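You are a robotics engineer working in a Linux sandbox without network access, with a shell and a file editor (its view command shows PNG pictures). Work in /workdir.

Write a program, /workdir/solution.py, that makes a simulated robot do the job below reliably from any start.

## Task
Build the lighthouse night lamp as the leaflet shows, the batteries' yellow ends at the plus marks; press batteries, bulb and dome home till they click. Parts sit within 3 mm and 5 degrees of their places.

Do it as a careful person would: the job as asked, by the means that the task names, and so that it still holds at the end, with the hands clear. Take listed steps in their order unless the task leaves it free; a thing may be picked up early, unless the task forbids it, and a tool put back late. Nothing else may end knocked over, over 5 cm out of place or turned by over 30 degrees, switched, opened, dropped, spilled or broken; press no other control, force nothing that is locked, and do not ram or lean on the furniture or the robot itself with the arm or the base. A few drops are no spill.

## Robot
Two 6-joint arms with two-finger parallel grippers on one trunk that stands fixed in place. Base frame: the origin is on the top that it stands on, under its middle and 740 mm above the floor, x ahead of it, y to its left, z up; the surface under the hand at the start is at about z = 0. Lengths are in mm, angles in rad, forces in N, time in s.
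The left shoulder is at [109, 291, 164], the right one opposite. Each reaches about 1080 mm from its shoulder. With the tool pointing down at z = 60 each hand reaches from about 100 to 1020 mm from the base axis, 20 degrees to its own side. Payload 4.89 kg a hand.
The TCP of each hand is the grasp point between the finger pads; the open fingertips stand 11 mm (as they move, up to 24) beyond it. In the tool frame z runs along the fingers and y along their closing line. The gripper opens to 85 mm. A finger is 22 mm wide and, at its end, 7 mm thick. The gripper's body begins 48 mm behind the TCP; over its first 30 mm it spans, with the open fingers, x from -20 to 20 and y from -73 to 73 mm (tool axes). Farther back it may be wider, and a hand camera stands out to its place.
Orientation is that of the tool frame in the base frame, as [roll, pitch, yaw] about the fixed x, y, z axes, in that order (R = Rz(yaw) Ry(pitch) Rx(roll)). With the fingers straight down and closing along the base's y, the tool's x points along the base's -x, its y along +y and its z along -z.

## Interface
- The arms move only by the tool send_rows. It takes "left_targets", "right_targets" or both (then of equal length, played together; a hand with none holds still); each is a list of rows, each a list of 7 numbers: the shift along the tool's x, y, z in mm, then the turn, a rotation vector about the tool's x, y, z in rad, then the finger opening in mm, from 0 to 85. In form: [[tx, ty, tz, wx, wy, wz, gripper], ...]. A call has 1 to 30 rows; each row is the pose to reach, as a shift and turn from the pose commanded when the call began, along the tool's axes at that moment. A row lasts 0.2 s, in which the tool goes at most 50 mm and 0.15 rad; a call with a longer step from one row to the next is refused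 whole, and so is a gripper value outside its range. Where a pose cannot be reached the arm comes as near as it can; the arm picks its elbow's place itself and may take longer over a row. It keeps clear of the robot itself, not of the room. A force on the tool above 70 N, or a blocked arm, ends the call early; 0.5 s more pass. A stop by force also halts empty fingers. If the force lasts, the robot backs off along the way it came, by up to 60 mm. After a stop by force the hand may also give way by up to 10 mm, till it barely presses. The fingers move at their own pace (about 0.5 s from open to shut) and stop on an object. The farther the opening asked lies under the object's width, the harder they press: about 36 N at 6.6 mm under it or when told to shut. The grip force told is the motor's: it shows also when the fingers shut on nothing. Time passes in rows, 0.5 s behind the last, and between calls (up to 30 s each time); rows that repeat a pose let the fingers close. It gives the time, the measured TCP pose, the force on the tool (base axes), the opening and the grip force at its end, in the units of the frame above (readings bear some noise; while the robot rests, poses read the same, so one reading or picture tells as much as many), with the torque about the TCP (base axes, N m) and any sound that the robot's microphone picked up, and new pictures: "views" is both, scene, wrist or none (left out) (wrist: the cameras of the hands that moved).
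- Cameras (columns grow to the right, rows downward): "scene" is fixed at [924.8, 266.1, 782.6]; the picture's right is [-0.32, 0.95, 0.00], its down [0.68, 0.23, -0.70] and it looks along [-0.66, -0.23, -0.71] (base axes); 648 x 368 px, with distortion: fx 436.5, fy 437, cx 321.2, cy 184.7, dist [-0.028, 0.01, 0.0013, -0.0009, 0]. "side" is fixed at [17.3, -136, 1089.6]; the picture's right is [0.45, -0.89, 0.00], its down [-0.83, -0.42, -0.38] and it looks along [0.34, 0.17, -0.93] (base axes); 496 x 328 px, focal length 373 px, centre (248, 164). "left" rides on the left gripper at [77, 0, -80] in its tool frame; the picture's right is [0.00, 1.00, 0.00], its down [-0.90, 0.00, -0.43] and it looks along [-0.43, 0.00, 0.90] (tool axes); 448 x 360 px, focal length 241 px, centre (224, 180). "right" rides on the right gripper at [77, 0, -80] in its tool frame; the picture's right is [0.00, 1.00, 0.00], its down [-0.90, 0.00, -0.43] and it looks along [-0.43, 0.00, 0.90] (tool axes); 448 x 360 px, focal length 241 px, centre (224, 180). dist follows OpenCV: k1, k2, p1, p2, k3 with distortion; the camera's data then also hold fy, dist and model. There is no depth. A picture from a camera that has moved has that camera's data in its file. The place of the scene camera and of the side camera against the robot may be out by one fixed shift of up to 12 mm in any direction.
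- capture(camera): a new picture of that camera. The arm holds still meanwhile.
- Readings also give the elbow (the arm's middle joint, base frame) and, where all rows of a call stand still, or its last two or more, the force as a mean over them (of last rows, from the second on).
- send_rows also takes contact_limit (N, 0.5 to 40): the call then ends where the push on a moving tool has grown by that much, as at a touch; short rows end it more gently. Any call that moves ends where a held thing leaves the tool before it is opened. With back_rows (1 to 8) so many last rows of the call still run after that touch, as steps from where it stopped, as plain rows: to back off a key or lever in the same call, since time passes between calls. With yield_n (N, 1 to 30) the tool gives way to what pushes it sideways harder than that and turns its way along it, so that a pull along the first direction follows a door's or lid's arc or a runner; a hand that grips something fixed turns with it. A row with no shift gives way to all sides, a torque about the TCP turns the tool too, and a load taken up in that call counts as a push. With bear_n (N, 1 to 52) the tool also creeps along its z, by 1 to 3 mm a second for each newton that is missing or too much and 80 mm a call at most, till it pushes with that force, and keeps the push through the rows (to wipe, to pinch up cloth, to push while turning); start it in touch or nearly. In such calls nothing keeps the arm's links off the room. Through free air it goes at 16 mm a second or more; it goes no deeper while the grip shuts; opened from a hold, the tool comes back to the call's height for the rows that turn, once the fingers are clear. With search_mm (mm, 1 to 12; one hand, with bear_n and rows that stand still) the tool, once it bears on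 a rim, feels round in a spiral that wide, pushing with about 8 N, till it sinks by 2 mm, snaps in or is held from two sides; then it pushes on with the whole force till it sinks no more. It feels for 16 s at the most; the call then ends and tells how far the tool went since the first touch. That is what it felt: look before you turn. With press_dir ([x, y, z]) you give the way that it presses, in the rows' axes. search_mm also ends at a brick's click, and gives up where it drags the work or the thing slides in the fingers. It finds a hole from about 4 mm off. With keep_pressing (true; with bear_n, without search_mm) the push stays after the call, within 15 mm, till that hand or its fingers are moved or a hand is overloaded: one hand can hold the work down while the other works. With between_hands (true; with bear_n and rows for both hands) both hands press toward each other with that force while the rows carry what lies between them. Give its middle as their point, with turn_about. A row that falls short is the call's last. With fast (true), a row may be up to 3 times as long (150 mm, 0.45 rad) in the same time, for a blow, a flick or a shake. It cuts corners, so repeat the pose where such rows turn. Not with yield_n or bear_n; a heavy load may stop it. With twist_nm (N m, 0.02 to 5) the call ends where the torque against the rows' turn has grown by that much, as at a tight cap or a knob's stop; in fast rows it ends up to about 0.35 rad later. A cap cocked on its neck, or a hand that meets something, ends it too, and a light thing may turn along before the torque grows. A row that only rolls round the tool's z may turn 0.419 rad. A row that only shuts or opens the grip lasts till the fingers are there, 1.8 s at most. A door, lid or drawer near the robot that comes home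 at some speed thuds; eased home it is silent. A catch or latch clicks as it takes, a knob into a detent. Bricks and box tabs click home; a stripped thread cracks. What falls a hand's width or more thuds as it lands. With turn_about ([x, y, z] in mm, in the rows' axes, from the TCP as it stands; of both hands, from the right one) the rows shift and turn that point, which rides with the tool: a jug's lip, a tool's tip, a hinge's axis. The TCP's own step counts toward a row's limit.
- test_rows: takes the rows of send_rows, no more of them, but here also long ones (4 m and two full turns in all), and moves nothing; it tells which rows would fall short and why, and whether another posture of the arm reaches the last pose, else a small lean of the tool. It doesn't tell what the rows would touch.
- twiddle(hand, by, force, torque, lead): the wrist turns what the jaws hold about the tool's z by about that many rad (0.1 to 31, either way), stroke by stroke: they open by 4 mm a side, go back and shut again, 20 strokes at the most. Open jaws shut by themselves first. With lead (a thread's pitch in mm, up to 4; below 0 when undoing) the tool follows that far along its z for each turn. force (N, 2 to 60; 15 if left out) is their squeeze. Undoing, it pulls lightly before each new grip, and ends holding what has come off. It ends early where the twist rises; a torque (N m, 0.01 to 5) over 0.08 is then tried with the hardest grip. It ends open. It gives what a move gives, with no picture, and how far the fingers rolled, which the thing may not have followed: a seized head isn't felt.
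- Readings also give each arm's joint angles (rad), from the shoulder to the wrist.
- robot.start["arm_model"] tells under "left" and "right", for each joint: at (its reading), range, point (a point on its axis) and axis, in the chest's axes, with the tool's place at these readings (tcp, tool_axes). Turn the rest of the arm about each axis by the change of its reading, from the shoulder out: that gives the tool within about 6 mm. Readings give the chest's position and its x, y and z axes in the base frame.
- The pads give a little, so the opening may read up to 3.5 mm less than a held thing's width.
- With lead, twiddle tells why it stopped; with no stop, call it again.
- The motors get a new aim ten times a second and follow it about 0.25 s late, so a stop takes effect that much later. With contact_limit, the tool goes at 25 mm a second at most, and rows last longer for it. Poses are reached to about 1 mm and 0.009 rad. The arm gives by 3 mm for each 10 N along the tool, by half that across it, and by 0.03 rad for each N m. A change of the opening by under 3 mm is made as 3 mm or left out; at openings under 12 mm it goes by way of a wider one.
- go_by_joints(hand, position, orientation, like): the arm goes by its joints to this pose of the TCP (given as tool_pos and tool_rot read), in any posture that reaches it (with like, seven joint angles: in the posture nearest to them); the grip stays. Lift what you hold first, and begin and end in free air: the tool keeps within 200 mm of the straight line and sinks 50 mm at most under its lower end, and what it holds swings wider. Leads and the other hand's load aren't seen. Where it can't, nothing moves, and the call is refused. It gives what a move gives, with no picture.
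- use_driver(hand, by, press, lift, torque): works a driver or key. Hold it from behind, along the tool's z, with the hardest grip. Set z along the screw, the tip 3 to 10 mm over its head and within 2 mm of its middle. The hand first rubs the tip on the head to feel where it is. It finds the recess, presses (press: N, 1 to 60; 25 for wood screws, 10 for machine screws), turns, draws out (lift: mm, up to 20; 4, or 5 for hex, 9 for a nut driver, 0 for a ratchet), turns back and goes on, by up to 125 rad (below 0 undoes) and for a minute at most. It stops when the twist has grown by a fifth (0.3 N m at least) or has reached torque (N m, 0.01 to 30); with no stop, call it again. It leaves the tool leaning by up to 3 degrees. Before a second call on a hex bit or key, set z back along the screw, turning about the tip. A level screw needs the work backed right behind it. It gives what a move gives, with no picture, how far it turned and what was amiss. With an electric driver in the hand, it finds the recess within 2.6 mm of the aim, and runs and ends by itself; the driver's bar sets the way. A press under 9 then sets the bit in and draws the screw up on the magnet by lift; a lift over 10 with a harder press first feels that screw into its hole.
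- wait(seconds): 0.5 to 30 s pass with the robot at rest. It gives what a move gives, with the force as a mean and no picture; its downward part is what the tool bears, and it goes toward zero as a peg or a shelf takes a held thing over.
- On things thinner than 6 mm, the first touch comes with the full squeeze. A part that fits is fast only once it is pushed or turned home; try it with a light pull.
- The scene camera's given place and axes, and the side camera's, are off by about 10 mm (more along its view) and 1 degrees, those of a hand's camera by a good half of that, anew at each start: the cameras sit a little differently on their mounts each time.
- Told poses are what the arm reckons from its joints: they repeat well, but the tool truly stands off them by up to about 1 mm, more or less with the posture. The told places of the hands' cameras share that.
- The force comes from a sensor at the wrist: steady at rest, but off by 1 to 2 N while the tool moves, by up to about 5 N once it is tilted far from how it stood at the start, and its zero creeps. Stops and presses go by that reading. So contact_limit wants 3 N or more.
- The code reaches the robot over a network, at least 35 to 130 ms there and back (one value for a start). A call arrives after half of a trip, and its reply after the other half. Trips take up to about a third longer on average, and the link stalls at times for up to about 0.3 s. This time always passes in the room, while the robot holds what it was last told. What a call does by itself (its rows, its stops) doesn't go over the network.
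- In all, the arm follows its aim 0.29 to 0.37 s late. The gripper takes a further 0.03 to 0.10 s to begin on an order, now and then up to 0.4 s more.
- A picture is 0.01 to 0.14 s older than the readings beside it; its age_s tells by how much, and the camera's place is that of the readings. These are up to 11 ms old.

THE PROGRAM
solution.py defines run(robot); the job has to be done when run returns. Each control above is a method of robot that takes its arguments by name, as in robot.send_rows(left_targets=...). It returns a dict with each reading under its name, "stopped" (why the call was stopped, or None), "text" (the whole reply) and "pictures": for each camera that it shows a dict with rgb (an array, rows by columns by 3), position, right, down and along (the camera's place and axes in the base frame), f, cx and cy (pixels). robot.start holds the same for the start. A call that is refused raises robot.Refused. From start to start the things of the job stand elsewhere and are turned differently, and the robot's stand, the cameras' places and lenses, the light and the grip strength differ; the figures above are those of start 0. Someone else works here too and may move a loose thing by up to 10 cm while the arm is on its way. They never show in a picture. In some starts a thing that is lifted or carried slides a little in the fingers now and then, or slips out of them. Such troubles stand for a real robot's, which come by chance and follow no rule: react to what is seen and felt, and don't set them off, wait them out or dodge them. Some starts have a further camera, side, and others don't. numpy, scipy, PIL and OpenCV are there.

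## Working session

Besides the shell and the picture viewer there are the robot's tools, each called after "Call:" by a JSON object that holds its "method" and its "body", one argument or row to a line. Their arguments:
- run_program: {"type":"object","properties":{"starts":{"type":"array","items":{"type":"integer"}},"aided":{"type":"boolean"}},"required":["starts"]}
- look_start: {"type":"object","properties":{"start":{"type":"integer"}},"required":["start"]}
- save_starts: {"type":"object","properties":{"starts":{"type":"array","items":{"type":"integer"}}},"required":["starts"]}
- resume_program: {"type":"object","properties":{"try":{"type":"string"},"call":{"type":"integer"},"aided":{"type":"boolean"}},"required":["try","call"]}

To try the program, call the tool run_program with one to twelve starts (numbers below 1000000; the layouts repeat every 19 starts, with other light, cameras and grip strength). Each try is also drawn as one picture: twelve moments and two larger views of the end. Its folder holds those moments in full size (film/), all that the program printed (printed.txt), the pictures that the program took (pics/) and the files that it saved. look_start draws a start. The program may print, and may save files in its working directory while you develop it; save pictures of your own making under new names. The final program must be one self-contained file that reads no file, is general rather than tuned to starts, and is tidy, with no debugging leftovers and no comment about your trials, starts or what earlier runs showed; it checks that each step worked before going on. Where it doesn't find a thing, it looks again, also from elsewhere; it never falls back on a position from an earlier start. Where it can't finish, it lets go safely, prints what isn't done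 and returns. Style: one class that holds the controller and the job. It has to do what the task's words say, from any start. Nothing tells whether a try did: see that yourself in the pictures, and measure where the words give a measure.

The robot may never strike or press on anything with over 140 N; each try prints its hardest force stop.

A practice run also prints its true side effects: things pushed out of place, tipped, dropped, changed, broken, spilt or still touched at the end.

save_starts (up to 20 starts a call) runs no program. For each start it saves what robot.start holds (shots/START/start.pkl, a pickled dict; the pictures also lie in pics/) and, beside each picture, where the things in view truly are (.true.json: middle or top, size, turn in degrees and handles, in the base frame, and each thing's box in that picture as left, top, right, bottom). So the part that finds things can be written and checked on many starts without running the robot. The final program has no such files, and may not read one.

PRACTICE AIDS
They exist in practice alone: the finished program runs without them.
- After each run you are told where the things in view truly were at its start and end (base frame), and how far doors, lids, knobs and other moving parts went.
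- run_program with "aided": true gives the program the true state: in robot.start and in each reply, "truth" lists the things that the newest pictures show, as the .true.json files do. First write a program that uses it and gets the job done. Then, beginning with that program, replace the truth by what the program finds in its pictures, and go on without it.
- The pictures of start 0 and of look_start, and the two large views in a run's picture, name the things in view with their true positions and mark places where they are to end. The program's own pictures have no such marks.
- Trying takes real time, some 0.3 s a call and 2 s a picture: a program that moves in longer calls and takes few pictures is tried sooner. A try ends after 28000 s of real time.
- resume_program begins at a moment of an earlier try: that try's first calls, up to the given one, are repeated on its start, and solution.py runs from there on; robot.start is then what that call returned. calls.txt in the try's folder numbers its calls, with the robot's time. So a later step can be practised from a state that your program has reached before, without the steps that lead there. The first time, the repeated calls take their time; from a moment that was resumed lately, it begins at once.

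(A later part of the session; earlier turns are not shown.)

```bash
cd /workdir; cat src/50_looking.py src/60_motion.py
```

```text
# ---------------------------------------------------------------------------- the job

SURE, LIKELY = 0.6, 0.42
LOOKOUTS = np.array([(390, -370, 10), (170, -170, 10), (230, 380, 10)])
HOVER, BACK = 45.0, 55.0
# Where a part is tried round its seat: across the fingers' closing line and along it.
PROBES = [(0, 0), (1, 0), (-1, 0), (0, 1), (0, -1), (2, 0), (0, 0), (-2, 0), (1, 1), (-1, -1), (1, -1), (-1, 1),
          (3, 0), (-3, 0), (2, 1.2), (-2, -1.2), (2, -1.2), (-2, 1.2), (0.5, 2), (-0.5, -2)]


class LampBuilder:
    """Finds the kit's parts with the hand cameras and puts the lamp together."""

    def __init__(self, robot):
        self.robot, self.reading = robot, robot.start
        self.opening = {side: OPEN for side in SIDES}
        self.gain = {side: np.ones(3, np.float32) for side in SIDES}
        self.lens = {}
        for side in SIDES:
            shot = robot.start["pictures"][side]
            camera = pose(np.column_stack([shot["right"], shot["down"], shot["along"]]), shot["position"])
            self.lens[side] = inverse(self.tool(side)) @ pose(Rotation.from_matrix(camera[:3, :3]).as_matrix(), camera[:3, 3])
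        self.base = self.leaflet = self.holder = self.held = None
        self.parts = [Record(kind=kind, shape=kind.shape, frame=None, rest=None, place=None, near=None,
                             staged=False, clicked=False, presses=0, attempts=0)
                      for kind in KIT for _ in kind.places]
        self.shunned, self.heard_click, self.attempts, self.bumps = [], False, 0, 0
        self.dev_init() #DEV

    # ------------------------------------------------------------------------ what is where

    def lying(self, without=None):
        """The parts whose places are known and that no hand holds."""
        return [part for part in self.parts
                if part.frame is not None and part is not without and not (self.held and self.held.part is part)]

    def known(self, without=None):
        """The things that may hide others."""
        fixed = [Record(shape=BASE_SHAPE, frame=self.base), Record(shape=LEAFLET_SHAPE, frame=self.leaflet)]
        return fixed + self.lying(without)

    def obstacles(self, without=None):
        if self.base is None:
            return [block((250, -700, 0), (800, 700, 270))]
        solids = placed(self.base, ROOM_SOLIDS + BOARD_SOLIDS + BASE_SOLIDS) + placed(self.leaflet, LEAFLET_SOLIDS)
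        return solids + [solid for part in self.lying(without) for solid in placed(part.frame, part.kind.solids)]

    def load(self, side):
        """What a hand holds, as balls in the tool frame."""
        if not self.held or self.held.side != side:
            return np.zeros((0, 4))
        points = carry(self.held.local, self.held.part.kind.skin[::3, :3])
        return np.column_stack([points, np.ones(len(points))])

    # ------------------------------------------------------------------------ looking

    def picture(self, side):
        """A view from a hand's camera, with the parts of the robot that may stand in it."""
        self.send(side, [self.tool(side)], views="wrist")
        shot, tool, hand = self.reading["pictures"][side], self.tool(side), hand_balls(self.width(side))
        hand = hand[(hand[:, 0] < 30) & (hand[:, 2] > -110)]
        balls = [MAST, self.body_balls(OTHER[side]), self.body_balls(side)[:np.sum(LINK_OF < 4)],
                 np.column_stack([carry(tool, hand[:, :3]), hand[:, 3] + 1.2])]
        balls += [beads(SHOULDER * flip * [1, 1, 0], SHOULDER * flip, 7, 70) for flip in MIRROR.values()]
        image = cv2.GaussianBlur(shot["rgb"].astype(np.float32), (0, 0), 0.6) * self.gain[side]
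        view = Record(image=image, side=side, tool=tool, camera=tool @ self.lens[side], focal=shot["f"],
                      middle=np.array([shot["cx"], shot["cy"]]) - 0.5, balls=np.vstack(balls), fields={}, carried=[])
        self.dev_view(view, shot) #DEV
        return view

    def get_bearings(self, side):
        """Finds the base, and with it how one hand's camera sits and what it takes for grey; gives the views."""
        views, rough = [], None
        for y in (0, 220, -220):
            views += filter(None, [self.look_at((300, y, 20), 400, 75 * DEG, sides=[side], screens=False)])
            rough = find_base(views) if views else None
            if rough is not None:
                break
        if rough is None:
            raise RuntimeError("the lamp's base is nowhere to be seen")
        if self.base is None:
            self.base, self.leaflet = rough, find_leaflet(views, rough).frame
        for azimuth, distance, elevation in ((180, 215, 65), (90, 235, 60), (270, 190, 75)):
            views.append(self.look_at(carry(rough, 16 * Z), distance, elevation * DEG, sides=[side], azimuth=azimuth * DEG))
        for spot in LOOKOUTS:
            views.append(self.look_at(spot * MIRROR[side], 330, 78 * DEG, sides=[side], screens=False))
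        views = list(filter(None, views))
        self.base, self.lens[side] = mount_camera(BASE_SHAPE, rough, views, self.lens[side], [], [20, 20, 0.1])
        if judge(BASE_SHAPE, self.base, views, []).score < LIKELY:
            raise RuntimeError(f"the {side} hand's camera does not show the base clearly")
        rock = carry(self.base, [(x, y, ISLAND_TOP) for x in range(-30, 0, 5) for y in range(-40, 60, 8)])
        grey = np.median(np.vstack([pixels_at(view.image, project(view, carry(inverse(view.camera), rock))[None])[0]
                                    for view in showing(views, rock.mean(0), 40, [])]), 0)
        self.gain[side] = np.float32(grey.mean() / grey)
        for view in views:
            view.image *= self.gain[side]
        return views

    def identify(self, views, least, tumbled=False, **region):
        """Looks for the parts whose places are not known; tells whether all are known now."""
        for kind in KIT:
            missing = [part for part in self.parts if part.kind is kind and part.frame is None]
            rests = kind.rests if tumbled else [kind.rests[k] for k in kind.usual]
            found = candidates(kind, views, self.base, self.known(), rests, len(missing), **region) if missing else []
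            for candidate in found:
                if missing and candidate.score >= least and self.has_room(kind, candidate.frame):
                    part = missing.pop()
                    part.frame, part.rest = candidate.frame, None
                    self.dev_part('found', part, candidate) #DEV
        return all(part.frame is not None for part in self.parts)

    def has_room(self, kind, frame, without=None):
        """Whether a part could be in a pose; of built parts, which nest, only its middle has to keep out."""
        middle = carry(frame, kind.centre)
        taken = any(overlap(kind, frame, part.kind, part.frame) if part.place is None else
                    part.kind.name not in ("bulb", "house") and contains(part.kind, part.frame, middle)
                    for part in self.lying(without))
        return on_table(self.base, middle) and not taken

    def comb(self, views):
        """Looks over the whole table from nearer, till all parts are known."""
        rows = [[(x, y, 10) for y in range(-480, 481, 160)][::1 - 2 * (k % 2)] for k, x in enumerate((140, 300, 450))]
        for spot in itertools.chain(*rows):
            view = self.look_at(spot, 240, 72 * DEG, screens=False)
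            if view:
                views.append(view)
                if self.identify([view], SURE, tumbled=True):
                    return True
        return self.identify(views, LIKELY, tumbled=True)

    def survey(self):
        """Finds the base, the leaflet and all parts."""
        for side in SIDES:
            self.line(side, shift(0, 0, max(0, 380 - self.tool(side)[2, 3])) @ self.tool(side), 42)
        views = self.get_bearings("left") + self.get_bearings("right")
        self.leaflet, place = find_leaflet(views, self.base).frame, shift(*HOLDER_AT, 0)
        seen = showing(views, (self.base @ place)[:3, 3], 9, self.known(), 4)
        found = fit(HOLDER_SHAPE, self.base @ place, seen, [], [3, 3, 1e-3, 1e-4, 1e-4, 1e-4], (4, 3, 2))
        self.say('holder', round(found.score, 2), len(seen), (inverse(self.base) @ found.frame)[:3, 3].round(1), self.base[:3, 3].round(1), round(np.degrees(yaw_of(self.base)), 2)) #DEV
        self.holder = Record(shape=HOLDER_SHAPE, frame=found.frame, place=inverse(self.base) @ found.frame)
        return self.identify(views, SURE) or self.identify(views, LIKELY) or self.comb(views)

    def seek(self, part, near):
        """Finds a part that is no longer where it was."""
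        part.frame, views = None, []
        region = dict(low=np.maximum(near[:2] - 190, WORK_LOW), high=np.minimum(near[:2] + 190, WORK_HIGH))
        for elevation in (78, 62, 62):
            view = self.look_at((near[0], near[1], 15), 290, elevation * DEG, unlike=views, screens=False)
            views += [view] if view else []
            if view and self.identify(views, SURE if len(views) < 3 else LIKELY, tumbled=True, **region):
                return
        if not self.comb(views) and part.frame is None:
            raise RuntimeError(f"the {part.kind.name} is nowhere to be seen")

    def refit(self, part, views, thorough):
        """Brings a loose part's pose up to date; tells whether the views show it about there."""
        kind, others = part.kind, self.known(part)
        starts = [part.frame]
        if thorough:
            starts.append(spot_fit(kind, carry(part.frame, kind.centre), views, self.base, others, kind.rests, 12).frame)
        found = max((settle(kind, start, views, self.base, others) for start in starts),
                    key=lambda f: f.score * min(1, f.shown) * self.has_room(kind, f.frame, part) + 0.04 * (f.rest is not None))
        self.dev_part('refit' if thorough else '', part, found, views) #DEV
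        if found.score < LIKELY or not self.has_room(kind, found.frame, part):
            return False
        part.frame, part.rest = found.frame, found.rest
        return True

    def locate(self, part):
        """Finds exactly how a loose part and its neighbours lie now; gives the views of it."""
        for _ in range(4):
            if part.frame is None:
                self.seek(part, self.base[:3, 3] if part.near is None else part.near)
            middle, views = carry(part.frame, part.kind.centre), []
            for elevation in (64, 48):
                view = self.look_at(middle, 110 + 0.9 * part.kind.size.max(), elevation * DEG, unlike=views, without=part)
                views += [view] if view else []
            if views and self.refit(part, views, True):
                if self.check_neighbours(part, views):
                    return views
            else:
                self.seek(part, middle)
        raise RuntimeError(f"the {part.kind.name} cannot be made out")

    def check_neighbours(self, part, views):
        """Follows up the loose parts near one; tells whether they all were where they were thought to be."""
        for other in self.lying(part):
            middle = carry(other.frame, other.kind.centre)
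            if other.place is None and np.linalg.norm(middle - part.frame[:3, 3]) < 150:
                seen = showing(views, middle, 0.4 * other.kind.size.max(), self.known(other))
                if seen and judge(other.shape, other.frame, seen, self.known(other)).shown > 0.8 \
                        and not (self.refit(other, seen, False) or self.refit(other, seen, True)):
                    self.seek(other, middle)
                    return np.linalg.norm(carry(other.frame, other.kind.centre) - middle) < 10
        return True

    # ------------------------------------------------------------------------ moving

    def tool(self, side):
        angles = Rotation.from_euler("xyz", self.reading[side + "_tool_rot"])
        return pose(angles.as_matrix(), self.reading[side + "_tool_pos"])

    def joints(self, side):
        return np.delete(self.reading[side + "_joint angles"], 2)

    def width(self, side):
        return self.reading[side + "_gripper_width"]

    def rows(self, side, poses):
        """Poses of the base frame as rows; the turns run on past a half turn."""
        now, rows, last = self.tool(side), [], np.zeros(3)
        for goal in poses:
            spin = turn_between(now, goal)
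            last = min(spin, spin - 2 * np.pi * unit(spin), key=lambda v: np.linalg.norm(v - last))
            rows.append([*carry(inverse(now), goal[:3, 3]).tolist(), *last.tolist(), self.opening[side]])
        return {side + "_targets": rows}

    def send(self, side, poses, opening=None, **options):
        """Plays poses as the rows of one call; gives the reason if it was stopped."""
        if opening is not None:
            self.opening[side] = float(np.clip(opening, 0, OPEN))
        try:
            self.reading = self.robot.send_rows(**self.rows(side, poses), **options)
        except self.robot.Refused as refusal:
            self.say('REFUSED', refusal) #DEV
            return str(refusal)
        self.heard_click |= bool(re.search(r"heard:.*(snap|click)", self.reading["text"]))
        self.dev_call(side, options) #DEV
        return self.reading["stopped"]

    def in_reach(self, side, poses):
        """Asks the robot whether it would follow these poses."""
        try:
            answer = self.robot.test_rows(**self.rows(side, poses))["text"]
        except self.robot.Refused:
            return True
        if "fall short" in answer: self.dev_short(side, poses, answer) #DEV
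        return "fall short" not in answer

    def play(self, side, poses, stride=42.0, **options):
        """Follows a fine string of poses in rows as long as allowed; gives the reason if it was stopped."""
        rows, last = [], self.tool(side)
        for here, then in zip(poses, list(poses[1:]) + [None]):
            if then is None or np.linalg.norm(then[:3, 3] - last[:3, 3]) > stride \
                    or np.linalg.norm(turn_between(last, then)) > 0.13:
                rows.append(here)
                last = here
        for first in range(0, len(rows), 22):
            batch = rows[first:first + 22]
            stopped = self.send(side, batch, **options)
            if stopped:
                return stopped
            miss = inverse(self.tool(side)) @ batch[-1]
            if np.linalg.norm(miss[:3, 3]) > 7 or np.trace(miss[:3, :3]) < 1 + 2 * np.cos(0.02):
                return "fell short"
        return None

    def line(self, side, goal, stride=25.0, **options):
        return self.play(side, glide(self.tool(side), goal, min(stride / 3, 4.0))[1:], stride, **options)

    def trim(self, side, goal):
        """Takes out what a move has left of its error."""
        for _ in range(3):
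            now = self.tool(side)
            if np.linalg.norm(now[:3, 3] - goal[:3, 3]) < 0.45:
                break
            self.send(side, [pose(now[:3, :3], goal[:3, 3])])

    def set_fingers(self, side, opening):
        self.send(side, [self.tool(side)] * 2, opening)

    def body_balls(self, side):
        """The whole of one arm as balls in the base frame."""
        tools, arm = arm_at(side, self.joints(side))
        hand = np.vstack([hand_balls(self.width(side)), self.load(side)])
        return np.vstack([np.column_stack([arm[0], ARM_RADII]), np.column_stack([carry(tools[0], hand[:, :3]), hand[:, 3]])])

    def scene(self, side, without=None, parked=True):
        """What one arm must keep clear of, with the other arm where it parks or where it is."""
        other = OTHER[side]
        if parked:
            tools, arm = arm_at(other, PARKED)
            hand = beads(carry(tools[0], (0, 0, -120)), tools[0][:3, 3], 3, 100)
            balls = np.vstack([np.column_stack([arm[0], ARM_RADII]), hand])
        else:
            balls = self.body_balls(other)
        return Record(solids=self.obstacles(without), arm=balls)

    def route(self, side, goal, scene, spare):
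        """Postures that lead to the goal posture with room to spare, or None."""
        start, opening, load = self.joints(side), self.width(side), self.load(side)
        room = np.minimum([14, spare], clearance(side, [start, goal], opening, scene, load).min(0) - 1.5)

        def passable(a, b):
            way = between(a, b)
            return all(np.all(clearance(side, way[k::4], opening, scene, load) >= room) for k in (2, 0, 1, 3) if len(way) > k)

        if passable(start, goal):
            return [start, goal]
        ends = arm_at(side, [start, goal])[0]
        for height in (130, 190, 260, 340, 430):
            for back in (0, 70):
                vias = []
                for end in ends:
                    place = (end @ shift(0, 0, -back))[:3, 3]
                    vias.append(joints_for(side, pose(end[:3, :3], (place[0], place[1], max(place[2], height)))))
                for chosen in (vias[:1], vias[1:], vias):
                    path = [start, *chosen, goal]
                    if all(q is not None for q in chosen) and all(passable(a, b) for a, b in zip(path, path[1:])):
                        return path
        return grow_path(start, goal, passable)

    def travel(self, side, goal):
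        """Takes an arm to a posture through free air; tells whether it got there."""
        if goal is not PARKED:
            self.park(OTHER[side])
        scene = self.scene(side, parked=False)
        for spare in (4, 25):
            path = self.route(side, goal, scene, spare)
            if path is None:
                continue
            legs = [between(a, b, 0.005) for a, b in zip(path, path[1:]) if np.abs(a - b).max() > 0.004]
            if legs and clearance(side, np.vstack(legs)[::12], self.width(side), scene)[:, 1].min() < 25:
                marks = np.vstack([leg[np.linspace(0, len(leg) - 1, 28 // len(legs) + 1).astype(int)[1:]] for leg in legs])
                if not self.in_reach(side, arm_at(side, marks)[0]):
                    continue
            for leg in legs:
                stopped = self.play(side, arm_at(side, leg)[0][1:])
                if stopped:
                    if re.search("force|blocked", stopped):
                        self.recoil(side, leg)
                    return False
            return np.abs(self.joints(side) - goal).max() < 0.04
        self.say('  no route', side, self.joints(side).round(2), goal.round(2)) #DEV
        return False

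    def recoil(self, side, leg):
        """Goes back along a way on which the arm has met something."""
        here = np.abs(leg - self.joints(side)).max(1).argmin()
        self.play(side, arm_at(side, leg[max(0, here - 70):here + 1][::-1])[0], 20)
        self.bumps += 1
        if self.bumps > 2:
            raise RuntimeError("the arms keep meeting something that the cameras have not shown")

    def park(self, side):
        if np.abs(self.joints(side) - PARKED).max() > 0.04 and not any(self.travel(side, PARKED) for _ in range(3)):
            raise RuntimeError(f"the {side} arm cannot get out of the way")

    def effort(self, side, joints):
        """A measure of how long it takes to get to a posture."""
        way = np.abs(joints - self.joints(side)) * [1, 1, 1, 0.6, 0.6, 0.35]
        return way.max() + 0.8 * (np.abs(self.joints(OTHER[side]) - PARKED).max() > 0.04)

    def vantages(self, target, distance, elevation, sides=SIDES, azimuth=None, unlike=(), without=None, screens=True):
        """Postures from which a hand's camera has a free sight of a point, the best first."""
        found = []
        for side, far, tilt, around in itertools.product(sides, (1, 1.25, 1.6), (0, 12, -12, 25, -25), range(0, 360, 15)):
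            if not 25 * DEG <= elevation + tilt * DEG <= 91 * DEG:
                continue
            camera = viewpoint(target, distance * far, around * DEG, elevation + tilt * DEG)
            joints = joints_for(side, camera @ inverse(self.lens[side]))
            if joints is not None:
                cost = 0.5 * self.effort(side, joints) + 3 * (far - 1) + abs(tilt) / 35
                cost += sum(4 * max(0.0, 0.8 - angle_between(camera[:3, 2], view.camera[:3, 2])) for view in unlike)
                cost += 0 if azimuth is None else 2 * abs(wrap(around * DEG - azimuth))
                found.append((cost, side, joints, camera[:3, 3]))
        scenes = {side: self.scene(side) for side in sides}
        walls = COLUMN["left"] + COLUMN["right"]
        if screens:
            walls = walls + [solid for solid in self.obstacles(without) if top_of(solid) > target[2] + 8]
        share = np.linspace(0.12, 0.95, 25)
        for room in (14, 2):
            for _, side, joints, eye in sorted(found, key=lambda f: f[0]):
                gaps = clearance(side, joints, OPEN, scenes[side])[0]
                if gaps[0] >= 15 and gaps[1] >= room and not self.is_shunned(side, arm_at(side, joints)[0][0]):
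                    sight, spread = target + share[:, None] * (eye - target), 20 * (1 - share)
                    balls = np.vstack([MAST, np.column_stack([arm_at(side, joints)[1][0], ARM_RADII])])
                    if np.all((cdist(sight, balls[:, :3]) - balls[:, 3]).min(1) > spread) \
                            and all(np.all(distance_to(solid, sight) > 0.6 * spread) for solid in walls):
                        yield side, joints

    def is_shunned(self, side, tool):
        """Whether a pose is much like one that the arm could not get to."""
        return any(side == other and np.linalg.norm(tool[:3, 3] - bad[:3, 3]) < 45 and np.linalg.norm(turn_between(tool, bad)) < 0.33
                   for other, bad in self.shunned)

    def look_at(self, target, distance, elevation, **wishes):
        """Takes a picture of a point; None if no hand can get a sight of it."""
        choices = (choice for more in ({}, {"screens": False})
                   for choice in self.vantages(np.array(target, float), distance, elevation, **{**wishes, **more}))
        for side, joints in itertools.islice(choices, 12):
            if self.travel(side, joints):
                if self.width(side) < OPEN - 5:
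                    self.set_fingers(side, OPEN)
                return self.picture(side)
            self.shunned.append((side, arm_at(side, joints)[0][0]))
        return None
```

```bash
cd /workdir; cat dev.py; cat lg.sh ev.py ed.py
```

```text
    NM = {'battery': 'lamp battery', 'house': 'keeper house', 'roof': 'house roof', 'tree': 'poplar tree', 'gallery': 'lantern gallery', 'bulb': 'lantern bulb', 'tube': 'lantern tube', 'dome': 'lantern dome'}

    def dev_init(self):
        self.views, self.events, self.truth, self.calls = [], [], [], 0
        np.set_printoptions(suppress=True, linewidth=200)
        self.logf = open('dev.txt', 'w')
    def say(self, *words):
        print(f"{self.reading['clock']:.0f}s v{len(self.views) - 1}", *words, file=self.logf, flush=True)
    def sound(self):
        import re
        return re.findall(r'(?i)[^\n]*(?:sound|click|thud|crack|hear)[^\n]*', self.reading['text'])
    def dev_call(self, side, options):
        self.calls += 1
        if self.reading['stopped'] and not options.get('contact_limit', 9) < 5 or self.sound():
            self.say('  STOP/SOUND', side, options, (self.reading['stopped'] or '')[:150], self.sound())
    def dev_view(self, view, shot):
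        view.number = len(self.views); self.truth = self.reading.get('truth', self.truth)
        self.views.append(dict(png=cv2.imencode('.png', shot['rgb'])[1], side=view.side, tool=view.tool, focal=view.focal, middle=view.middle, balls=view.balls.astype(np.float32), truth=self.truth, clock=self.reading['clock'], width=self.width(view.side)))
    def dev_truth(self, kind, frame):
        name, mid = self.NM.get(kind.name, kind.name.replace(' ring', ' tower ring')), carry(frame, [0, 0, max(top_of(s) for s in kind.solids) / 2])
        ts = [t for t in self.truth if t['name'] == name]
        if not ts: return ''
        t = min(ts, key=lambda t: np.linalg.norm(mid - t['centre']))
        return f"T{t['centre']} err{(mid - t['centre']).round(1)} tilt {t['tilt']} yaw {t['yaw']}"
    def dev_event(self, what, kind, frame, views, others, **more):
        self.events.append(dict(what=what, kind=kind, frame=frame, views=[v.number for v in views], others=[(getattr(o, 'kind', None) and o.kind.name or ('base' if o.shape is BASE_SHAPE else 'leaflet'), o.frame) for o in others], **more))
    def dev_part(self, what, part, found, views=()):
        if not what and found.score > LIKELY: return
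        f = found.frame
        self.dev_event(what, part.kind.name, f, views, self.known(part), start=part.frame)
        self.say(what or 'neighbour', part.kind.name, f"sc {found.score:.2f} sh {found.shown:.1f} rest {getattr(found, 'rest', '-')}", carry(f, part.kind.centre).round(1), 'd', (carry(f, part.kind.centre) - carry(part.frame, part.kind.centre)).round(1), f"tilt {np.degrees(np.arccos(np.clip(f[2, 2], -1, 1))):.1f} yaw {np.degrees(yaw_of(f)):.1f}", self.dev_truth(part.kind, f))
    def dev_short(self, side, poses, answer):
        k = int(re.search(r'row (\d+)', answer).group(1)) - 1; sc = self.scene(side, parked=False); o = []
        for t in poses[max(k - 1, 0):k + 1]:
            q = joints_for(side, t); o += [None] if q is None else [q.round(3).tolist(), clearance(side, q, self.width(side), sc)[0].round(1)]
        self.say('SHORT', side, k, o, self.joints(OTHER[side]).round(2), answer[answer.find('(row'):][:90])
    def dev_final(self):
        for az in (180, 100, 260):
            v = self.look_at(carry(self.base, (-30, 0, 110)), 230, 40 * DEG, azimuth=az * DEG, screens=False)
            if v: self.say('final', [(p.kind.name[:8], round(j.score, 2), round(j.shown, 1)) for p in self.parts for j in [judge(p.shape, p.frame, [v], self.known(p))] if j.shown > .2])
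        for az in (180, 90):
            v = self.look_at(carry(self.base, (*TOWER_AT, 165)), 130, 30 * DEG, azimuth=az * DEG, screens=False)
    def dev_hold(self, f, view):
        kind, old = self.held.part.kind, self.held.gripped
        self.dev_event('hold', kind.name, f.frame, [view], [], start=view.tool @ old)
        self.say('  hold', 'SLID' if f.slid else '', f"sc {f.score:.2f} sh {f.shown:.2f} {(carry(inverse(view.tool) @ f.frame, kind.centre) - carry(old, kind.centre)).round(1)} {np.degrees(turn_between(inverse(old), inverse(f.frame) @ view.tool)).round()} w {self.width(view.side)}", self.dev_truth(kind, f.frame))
    def dev_work(self):
        try:
            self.work()
        finally:
            self.dev_end()
    def dev_aim(self, below, found, nominal, views, others):
        self.dev_event('aim', below.kind.name if hasattr(below, 'kind') else 'base' if below.shape is BASE_SHAPE else 'holder', found.frame, views, others, start=nominal)
        self.say('  aim', f"sc {found.score:.2f} sh {found.shown:.2f}", (found.frame - nominal)[:3, 3].round(2), round(np.degrees(wrap(yaw_of(found.frame) - yaw_of(nominal))), 2))
    def dev_plan(self, part, plan, direct):
        if plan is None: return self.say('plan', part.kind.name, None)
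        pick, put = part.frame @ plan.grip.local, plan.goal @ plan.grip.local
        self.say('plan', part.kind.name, 'direct' if direct else f'stage {plan.goal[:3, 3].round()}', plan.side, f"cost {plan.cost:.2f} w {plan.grip.width}/{plan.opening:.0f} skew {plan.grip.skew} lean {np.degrees(np.arccos(min(1, -pick[2, 2]))):.0f}/{np.degrees(np.arccos(min(1, -put[2, 2]))):.0f}", plan.grip.local[:3, 3].round(1))
    def dev_end(self):
        import pickle, time
        pickle.dump(dict(views=self.views, events=self.events, lens=self.lens, gain=self.gain, base=self.base, leaflet=self.leaflet), open('log.pkl', 'wb'))
        print('clock', round(self.reading['clock']), 'cpu', round(time.process_time()), 'calls', self.calls, 'views', len(self.views))
#!/bin/bash
# lg.sh RUN FROM TO : compact log
sed -n "/$2/,/$3/p" runs/$1/dev.txt | grep -v -E "STOP/SOUND.*bear_n" | sed -E 's/T\[/[/; s/ +/ /g; s/\.0,/,/g; s/\.0\]/]/g; s/stopped in row/row/; s/\[\]$//; s/\[ /[/g; s/-0\. /0 /g; s/0\. /0 /g; s/ skew 0 / /' | cut -c1-${4:-190}
from vlib import *
KN={k.name:k for k in S.KIT}
def shape(n): return S.BASE_SHAPE if n=='base' else S.LEAFLET_SHAPE if n=='leaflet' else S.HOLDER_SHAPE if n=='holder' else KN[n].shape
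class Log:
    def __init__(s,d):
        s.d=d; s.__dict__.update(pickle.load(open(f'runs/{d}/log.pkl','rb'))); s.cache={}
    def view(s,n):
        if n not in s.cache:
            v=s.views[n]; raw=cv2.imdecode(v['png'],1)
            s.cache[n]=S.Record(raw=raw,image=cv2.GaussianBlur(raw.astype(np.float32),(0,0),.6)*s.gain[v['side']],tool=v['tool'],camera=v['tool']@s.lens[v['side']],focal=v['focal'],middle=v['middle'],balls=v['balls'],side=v['side'],fields={},carried=[],truth=v['truth'],number=n)
        return s.cache[n]
    def others(s,e): return [S.Record(shape=shape(n),frame=f) for n,f in e['others']]
    def draw(s,e,size=400,margin=1.3,frame=None): return [draw(shape(e['kind']),e['frame'] if frame is None else frame,s.view(n),s.others(e),size,margin,label=f"v{n} {e['what']}") for n in e['views']]
if __name__=='__main__':
    import sys
    ims=[]
    for a in sys.argv[1:]:
        d,*ns=a.split(':'); L=Log(d)
        for n in ns:
            if n[0]=='r': ims.append(cv2.resize(L.view(int(n[1:])).raw[::-1,::-1,::-1],(400,400)))
            else: ims+=[i for e in L.events if e['views'] and e['views'][-1]==int(n.rstrip('ah')) and (n[-1] not in 'ah' or e['what'][0]==n[-1]) for i in L.draw(e)]
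    sheet(ims,'v/a.png',min(4,len(ims)))
def sub(f,a,b,n=1):
    f={'G':'src/10_geometry.py','R':'src/20_robot.py','SH':'src/30_shapes.py','K':'src/35_kit.py','V':'src/40_vision.py','F':'src/45_search.py','GR':'src/48_grips.py','L':'src/50_looking.py','M':'src/60_motion.py','H':'src/70_handling.py','D':'dev.py'}.get(f,f)
    s=open(f).read(); assert s.count(a)>=1,(f,a); open(f,'w').write(s.replace(a,b) if n==0 else s.replace(a,b,n))
```

```bash
cd /workdir; ls runs/016_start68 runs/016_start41 runs/014_start30 runs/015_start49; ./lg.sh 016_start68 "PLACED bulb" "zzzz" 170 | head -120
```

```text
runs/014_start30:
calls.txt
dev.txt
film.png
log.pkl
printed.txt
solution.py

runs/015_start49:
calls.txt
dev.txt
film.png
printed.txt
solution.py

runs/016_start41:
calls.txt
dev.txt
film.png
log.pkl
printed.txt
solution.py

runs/016_start68:
calls.txt
dev.txt
film.png
printed.txt
solution.py
853s v112 PLACED bulb [349, 84, 174] err[-0.6 -0.9 -0.1] tilt 0 yaw -162.0
863s v114 refit tube sc 0.70 sh 2.0 rest 1 [165.6 390.9 16.6] d [-0.1 0 0 ] tilt 90.0 yaw -2.6 [166, 392, 16] err[-0.3 -1.1 0.6] tilt 90 yaw 88.0
863s v114 plan tube stage [299. 299. 9.] right cost 4.82 w 33/43 lean 45/45 [11.3 0 34.3]
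871s v115 last tube sc 0.71 sh 4.0 rest - [165.5 390.9 16.6] d [-0.1 0 0 ] tilt 90.0 yaw 177.5 [166, 392, 16] err[-0.5 -1.1 0.6] tilt 90 yaw 88.0
871s v115 SHORT right 1 [[1.061, 1.101, 0.772, 1.45, 0.887, 0.953], array([5.4, 14. ]), [1.061, 1.061, 0.733, 1.371, 0.887, 0.953], array([24.7, 14. ])] [1.36 -0.3 1.1 0.
883s v117 built bulb sc 0.79 sh 1.8 rest - [348.1 83.4 175.5] d [-0.3 0.3 0.6] tilt 2.0 yaw -89.5 [349, 84, 174] err[-0.9 -0.5 0.5] tilt 0 yaw -162.0
896s v119 refit tube sc 0.67 sh 2.0 rest 1 [165.6 390.9 16.6] d [0.1 0 0 ] tilt 90.0 yaw -2.4 [166, 392, 16] err[-0.4 -1.1 0.6] tilt 90 yaw 88.0
896s v119 plan tube stage [299. 299. 9.] right cost 4.82 w 33/43 lean 45/45 [11.3 0 34.3]
903s v120 last tube sc 0.68 sh 4.0 rest - [165.6 391.1 16.6] d [0 0.2 0 ] tilt 90.0 yaw 177.9 [166, 392, 16] err[-0.4 -0.9 0.6] tilt 90 yaw 88.0
903s v120 SHORT right 1 [[1.062, 1.106, 0.759, 1.439, 0.89, -2.197], array([5. , 13.9]), [1.062, 1.067, 0.72, 1.359, 0.89, -2.197], array([24.4, 13.9])] [1.36 -0.3 1.1 0.
913s v122 built bulb sc 0.74 sh 1.9 rest - [349. 83.6 175.7] d [0.6 0.5 0.8] tilt 0.8 yaw -90.4 [349, 84, 174] err[0 -0.4 0.7] tilt 0 yaw -162.0
922s v124 refit tube sc 0.70 sh 2.0 rest 1 [165.5 390.9 16.6] d [0 -0.1 0 ] tilt 90.0 yaw -2.4 [166, 392, 16] err[-0.4 -1.1 0.6] tilt 90 yaw 88.0
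922s v124 plan tube stage [299. 299. 9.] left cost 5.22 w 33/43 lean 45/45 [11.3 0 34.3]
937s v125 last tube sc 0.57 sh 4.0 rest - [165.9 391.3 16.6] d [0.4 0.3 0 ] tilt 90.0 yaw 176.9 [166, 392, 16] err[0 -0.7 0.6] tilt 90 yaw 88.0
937s v125 SHORT left 1 [[-0.336, -0.077, 2.607, 1.783, 1.843, -0.283], array([5.2, 14.6]), [-0.336, -0.226, 2.544, 1.571, 1.843, -0.283], array([24.5, 14.6])] [1.35 -0.3 
948s v127 built bulb sc 0.82 sh 1.9 rest - [349.7 83.4 175.7] d [1.2 0.3 0.8] tilt 1.7 yaw -89.4 [349, 84, 174] err[0.6 -0.6 0.7] tilt 0 yaw -162.0
964s v129 refit tube sc 0.72 sh 2.0 rest 1 [165.5 390.8 16.6] d [-0.4 -0.5 0 ] tilt 90.0 yaw -2.7 [166, 392, 16] err[-0.5 -1.2 0.6] tilt 90 yaw 88.0
964s v129 plan tube stage [299. 299. 9.] left cost 5.25 w 33/43 lean 45/45 [11.3 0 34.3]
984s v130 last tube sc 0.57 sh 4.0 rest - [165.5 391.1 16.6] d [0 0.4 0 ] tilt 90.0 yaw 178.1 [166, 392, 16] err[-0.5 -0.9 0.6] tilt 90 yaw 88.0
984s v130 SHORT left 1 [[-0.349, -0.08, 2.608, 1.781, 1.838, 2.864], array([5.4, 13.8]), [-0.349, -0.229, 2.545, 1.569, 1.838, 2.864], array([24.7, 13.8])] [1.35 -0.3 1.1
999s v132 built bulb sc 0.83 sh 1.9 rest - [350 83.6 175.6] d [1.6 0.5 0.7] tilt 1.0 yaw -90.7 [349, 84, 174] err[1. -0.4 0.6] tilt 0 yaw -162.0
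1014s v134 refit tube sc 0.68 sh 2.0 rest 1 [165.5 391. 16.6] d [0 -0.1 0 ] tilt 90.0 yaw -2.4 [166, 392, 16] err[-0.4 -1. 0.6] tilt 90 yaw 88.0
1014s v134 plan tube stage [299. 299. 9.] right cost 7.41 w 33/43 lean 61/30 [13. 3.5 35.4]
1023s v135 last tube sc 0.69 sh 4.0 rest - [165.5 391.1 16.6] d [0 0.1 0 ] tilt 90.0 yaw 177.5 [166, 392, 16] err[-0.5 -0.9 0.6] tilt 90 yaw 88.0
1031s v135 gripped 32.8 33 [0.2 -0.1 -0.5] [1.3, -2.9, 4.2] 25.8
1039s v136 hold SLID sc 0.72 sh 0.82 [-1. -0.2 0.6] [0 11. 0.] w 32.8 [301, 301, 70] err[-0.4 -1.2 -0.2] tilt 170 yaw -174.0
1045s v136 felt -0.28 [0.3, -0.1, -2.2] row 12 
1057s v138 refit tube sc 0.79 sh 2.0 rest 0 [299.2 299.5 24.9] d [0.2 0.2 0.2] tilt 0.0 yaw -1.2 [300, 300, 25] err[-0.8 -0.5 0 ] tilt 180 yaw -174.0
1057s v138 plan tube direct right cost 0.40 w 33/43 lean 0/0 [0 0 35.]
1063s v139 last tube sc 0.79 sh 4.0 rest - [299.2 299.6 25. ] d [0 0.1 0 ] tilt 0.0 yaw -1.3 [300, 300, 25] err[-0.8 -0.4 0 ] tilt 180 yaw -174.0
1071s v139 gripped 32.8 33 [-0.1 -0.4 -0.5] [1, -0.6, -0.2] 24.9
1076s v140 hold sc 0.74 sh 0.79 [0.1 -0.2 -0.2] [0 0 0.] w 32.8 [349, 84, 221] err[-0.5 -0.9 -0.2] tilt 180 yaw 172.0
1076s v140 aim sc 0.64 sh 0.96 [0.62 0.31 -0.19] -0.0
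1080s v141 hold sc 0.76 sh 0.80 [0.2 -0.1 -0.2] [0 0 -0.] w 32.8 [350, 84, 191] err[-0.6 -0.2 0.3] tilt 180 yaw 172.0
1080s v141 aim sc 0.61 sh 1.70 [0.56 0.46 -0.26] -0.0
1087s v141 felt 0.26 [0.7, -0.6, 1.1] row 16 
1087s v141 in at (0, 0) [348.6 83.6 160.7]
1088s v141 centred [0.6 -0.6 0 ] [0.8, -1, -0.3]
1098s v143 built tube sc 0.67 sh 1.9 rest - [348.2 83.6 176.6] d [0.2 -0.6 -0.1] tilt 0.5 yaw -90.3 [349, 84, 177] err[-0.8 -0.4 -0.3] tilt 180 yaw 172.0
1098s v143 PLACED tube [349, 84, 177] err[-0.8 -0.4 0 ] tilt 180 yaw 172.0
1120s v145 refit dome sc 0.87 sh 2.0 rest 0 [141.9 -282.3 12. ] d [1. -0.5 0 ] tilt 0.0 yaw -0.5 [142, -282, 16] err[-0.1 -0.3 0 ] tilt 0 yaw 101.0
1120s v145 plan dome direct left cost 0.67 w 39/49 lean 0/0 [0 0 26.8]
1126s v146 last dome sc 0.86 sh 4.0 rest - [142.1 -282.2 12. ] d [0.2 0.1 0 ] tilt 0.0 yaw -0.0 [142, -282, 16] err[0.1 -0.2 0 ] tilt 0 yaw 101.0
1133s v146 gripped 38.6 39 [-0.7 0.2 0.5] [0.4, -1, -0.4] 24.6
1139s v147 hold sc 0.81 sh 0.85 [0.7 0 1.1] [0 0 -0.] w 38.2 [350, 82, 245] err[0 0.7 1.9] tilt 0 yaw 133.0
1139s v147 aim sc 0.69 sh 0.78 [1.31 0.75 0 ] 0.0
1142s v148 hold sc 0.79 sh 0.85 [0.7 0 1.1] [0 0 0.] w 38.2 [349, 83, 216] err[0.5 1. 2.1] tilt 1 yaw 134.0
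1142s v148 aim sc 0.70 sh 1.40 [1.32 0.88 -0.01] 0.0
1146s v148 felt 1.31 [-0.2, -0.6, 0.7] row 14 
1146s v148 in at (0, 0) [349.4 84. 188.2]
1148s v148 pressed 12 [349.9 84.1 217.7] [-2, 0.7, 12.4] 38.2 
1150s v148 pressed 22 [350.1 84.1 217.6] [-1, -0.6, 21.5] 38.2 
1162s v150 built dome sc 0.77 sh 2.0 rest - [350.4 83.8 200.7] d [1. -0.2 0.5] tilt 0.5 yaw -89.9 [350, 84, 204] err[0.4 -0.2 0.7] tilt 0 yaw 134.0
1171s v150 tips touch [-0.1 -0.2 0.1] [-0.2, -0.6, 1]
1173s v150 pressed 20 [351.4 83.4 243.2] [-1.9, 0, 19.7] 0.0 
1175s v150 pressed 32 [351.4 82.9 243. ] [-1.6, -0.1, 31.4] 0.0 
1177s v150 pressed 43 [352. 82.5 242.7] [-1.5, 0.4, 42.6] 0.0 
1178s v150 pressed 52 [352.8 82.3 242.4] [-2.5, 0.7, 52.3] 0.0 
1190s v152 built dome sc 0.83 sh 2.0 rest - [351.5 83.1 200.8] d [1.1 -0.7 0.1] tilt 0.6 yaw -89.8 [351, 83, 204] err[0.5 0.1 0.8] tilt 0 yaw 134.0
1198s v154 refit dome sc 0.82 sh 2.0 rest None [351.5 82.8 199.7] d [0 -0.3 -1.1] tilt 1.1 yaw -90.2 [351, 83, 204] err[0.5 -0.2 -0.3] tilt 0 yaw 134.0
1198s v154 plan dome stage [359. 239. 9.] left cost 0.86 w 39/49 lean 1/0 [0 0 26.8]
1204s v155 last dome sc 0.79 sh 4.0 rest - [351.3 82.8 200 ] d [-0.2 0 0.2] tilt 1.3 yaw 72.1 [351, 83, 204] err[0.3 -0.3 0 ] tilt 0 yaw 134.0
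1211s v155 gripped 38.6 39 [0.2 -0.1 -0.1] [0, -0.2, -0.1] 24.7
1217s v156 hold sc 0.83 sh 0.80 [1.1 0 1.1] [0 0 -0.] w 38.2 [357, 238, 67] err[0 -0.7 0.8] tilt 1 yaw 151.0
1222s v156 felt 1.01 [-0.2, 0, 0.4] row 10 
1233s v158 refit dome sc 0.86 sh 2.0 rest None [359.9 239.8 21.9] d [0.1 0.4 -0.1] tilt 2.3 yaw 85.6 [359, 240, 25] err[0.8 -0.1 0.9] tilt 0 yaw 150.0
1233s v158 plan dome stage [359. 239. 9.] left cost 0.50 w 39/49 lean 2/0 [0 0 26.8]
1238s v159 last dome sc 0.88 sh 4.0 rest - [359.9 239.9 22. ] d [0 0.1 0.1] tilt 2.3 yaw -61.8 [359, 240, 25] err[0.9 0.1 1. ] tilt 0 yaw 150.0
1243s v159 gripped 38.6 39 [-0.1 0.4 0.1] [0.4, -1.3, -0.2] 25.4
1246s v160 hold sc 0.86 sh 0.87 [0.1 0 0.1] [0 0 -0.] w 38.6 [359, 239, 69] err[0.9 -0.1 0.8] tilt 2 yaw 152.0
1251s v160 felt 1.11 [0.3, -0.6, 0.2] row 10 
1262s v162 refit dome sc 0.89 sh 2.0 rest None [358.3 239.2 21.8] d [-0.7 0.2 -0.4] tilt 3.2 yaw -60.3 [358, 239, 25] err[0.1 0.2 0.8] tilt 0 yaw 152.0
1262s v162 plan dome stage [359. 239. 9.] left cost 0.50 w 39/49 lean 3/0 [0 0 26.8]
1267s v163 last dome sc 0.89 sh 4.0 rest - [358.3 239.2 21.8] d [0 -0.1 0.1] tilt 3.4 yaw 18.2 [358, 239, 25] err[0.1 0.1 0.8] tilt 0 yaw 152.0
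1272s v163 gripped 38.2 39 [0.2 -0.2 -0.2] [0.5, -0.9, -0.4] 24.7
1276s v164 hold sc 0.73 sh 0.85 [0.8 0 1.4] [0 -1. -0.] w 38.2 [360, 240, 67] err[-0.7 -0.8 1.8] tilt 3 yaw 149.0
1280s v164 felt 2.65 [-0.5, -0.9, -0.4] row 10 
1291s v166 refit dome sc 0.80 sh 2.0 rest 0 [359.4 239. 21. ] d [0.3 0.1 -2.6] tilt 0.0 yaw 14.2 [359, 239, 25] err[0.4 0 0 ] tilt 0 yaw 150.0
1291s v166 plan dome direct left cost 0.65 w 39/49 lean 0/0 [0 0 26.8]
1297s v167 last dome sc 0.82 sh 4.0 rest - [359.4 238.8 21. ] d [0.1 -0.2 0 ] tilt 0.0 yaw 14.4 [359, 239, 25] err[0.4 -0.2 0 ] tilt 0 yaw 150.0
1304s v167 gripped 38.2 39 [-0.2 -0.1 -0.3] [-0.1, -0.3, 0.5] 24.7
1309s v168 hold sc 0.74 sh 0.85 [0.9 0 1. ] [0 0 -0.] w 38.2 [348, 83, 247] err[0.4 0.4 1.1] tilt 0 yaw 120.0
1309s v168 aim sc 0.69 sh 0.78 [2.88 -0.33 -0.03] 0.0
1312s v169 hold sc 0.69 sh 0.85 [0.9 0.1 0.9] [0 0 0.] w 38.2 [351, 83, 216] err[0.2 0.4 1.9] tilt 0 yaw 120.0
1312s v169 aim sc 0.70 sh 1.39 [2.92 -0.31 -0.03] 0.0
1320s v169 felt 0.98 [0.5, -0.1, 0.5] row 13 
1320s v169 in at (0, 0) [351. 82.8 188.2]
1321s v169 pressed 12 [351.6 81.6 216.3] [-1.2, 0.1, 12.4] 38.2 
1323s v169 pressed 22 [351.6 81.5 216.1] [-0.1, 0.5, 21.5] 38.2 
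1334s v171 built dome sc 0.81 sh 2.0 rest - [351. 81.9 200.3] d [0 -0.9 0.1] tilt 0.9 yaw -90.1 [351, 82, 204] err[0.1 -0.1 0.3] tilt 0 yaw 120.0
1342s v171 tips touch [0.2 -0.1 0.5] [-0.6, -0.3, 0.7]
1344s v171 pressed 20 [351.6 81.3 243.3] [-0.7, -0.6, 19] 0.0 
1346s v171 pressed 32 [352.4 81.2 242.9] [-1.7, 0, 30.6] 0.0 
1348s v171 pressed 43 [352.7 80.8 242.7] [-2.1, 0.7, 44.7] 0.0 
1350s v171 pressed 52 [353. 80.4 242.6] [-2.7, 1.4, 51.9] 0.0 
1363s v173 built dome sc 0.84 sh 2.0 rest - [351.6 81.5 200.2] d [0.5 -0.4 -0.1] tilt 0.6 yaw -89.8 [351, 82, 204] err[0.5 -0.5 0.2] tilt 0 yaw 120.0
1371s v175 refit dome sc 0.82 sh 2.0 rest None [351.9 81.9 200 ] d [0.3 0.4 -0.2] tilt 1.1 yaw -89.6 [351, 82, 204] err[0.8 -0.2 0 ] tilt 0 yaw 120.0
1371s v175 plan dome stage [359. 239. 9.] left cost 0.79 w 39/49 lean 1/0 [0 0 26.8]
1377s v176 last dome sc 0.80 sh 4.0 rest - [351.6 81.9 200.3] d [-0.3 0 0.3] tilt 1.1 yaw 52.5 [351, 82, 204] err[0.5 -0.1 0.3] tilt 0 yaw 120.0
1382s v176 gripped 38.6 39 [-0.4 -0.4 0.1] [0.1, -0.5, 0.2] 25.1
1388s v177 hold sc 0.82 sh 0.87 [0.3 -0.1 -0.1] [0 0 -0.] w 38.6 [358, 239, 69] err[0.7 0 0.2] tilt 1 yaw 142.0
1393s v177 felt 0.33 [0.3, -0.6, 0.7] row 13 
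1404s v179 refit dome sc 0.80 sh 2.0 rest 0 [359.6 238.9 21. ] d [-0.3 0 -0.3] tilt 0.0 yaw 73.6 [359, 239, 25] err[0.6 -0.1 0 ] tilt 0 yaw 142.0
1404s v179 plan dome direct left cost 0.65 w 39/49 lean 0/0 [0 0 26.8]
1410s v180 last dome sc 0.82 sh 4.0 rest - [359.7 238.9 21. ] d [0.1 0 0 ] tilt 0.0 yaw 73.5 [359, 239, 25] err[0.7 -0.1 0 ] tilt 0 yaw 142.0
1414s v180 gripped 38.6 39 [0.3 -0.3 0 ] [0.5, -0.2, 0.5] 25.2
1420s v181 hold sc 0.76 sh 0.87 [0.1 -0.1 -0.1] [0 0 -0.] w 38.6 [348, 84, 250] err[0.3 -0.6 0.3] tilt 1 yaw 114.0
1420s v181 aim sc 0.70 sh 0.79 [3.33 -0.77 0.01] 0.0
1423s v182 hold sc 0.74 sh 0.87 [0.2 -0.1 0 ] [0 0 0.] w 38.6 [351, 83, 218] err[0.1 -0.7 -0.5] tilt 1 yaw 114.0
1423s v182 aim sc 0.71 sh 1.40 [3.29 -0.76 -0.11] 0.0
1431s v182 felt -0.17 [-0.2, -0.6, 0.3] row 16 
1431s v182 in at (0, 0) [351.4 82.4 188.1]
1433s v182 pressed 12 [351.3 81.8 214.5] [-0.8, -0.5, 9.7] 38.6 
1434s v182 pressed 22 [352. 81.7 214.2] [-2.9, 0, 21.6] 38.6 
1448s v184 refit dome sc 0.80 sh 2.0 rest None [351.6 82.9 200.2] d [0.2 0.5 0.1] tilt 1.1 yaw -88.5 [351, 83, 204] err[0.7 -0.2 0.2] tilt 0 yaw 114.0
1448s v184 plan dome stage [344. 239. 9.] left cost 0.75 w 39/49 lean 1/0 [0 0 26.8]
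1454s v185 last dome sc 0.78 sh 4.0 rest - [351.7 82.9 200.5] d [0.1 0.1 0.3] tilt 0.9 yaw 147.0 [351, 83, 204] err[0.7 -0.1 0.5] tilt 0 yaw 114.0
1460s v185 gripped 38.6 39 [-0.1 -0.3 -0.1] [0, 0.2, 0.7] 24.6
1467s v186 hold SLID sc 0.86 sh 0.90 [0.1 -0.1 4. ] [0 0 0.] w 38.2 [344, 239, 65] err[-0.2 -0.6 1.3] tilt 0 yaw 135.0
1472s v186 felt 1.4 [0, -0.3, 0.1] row 11 
```

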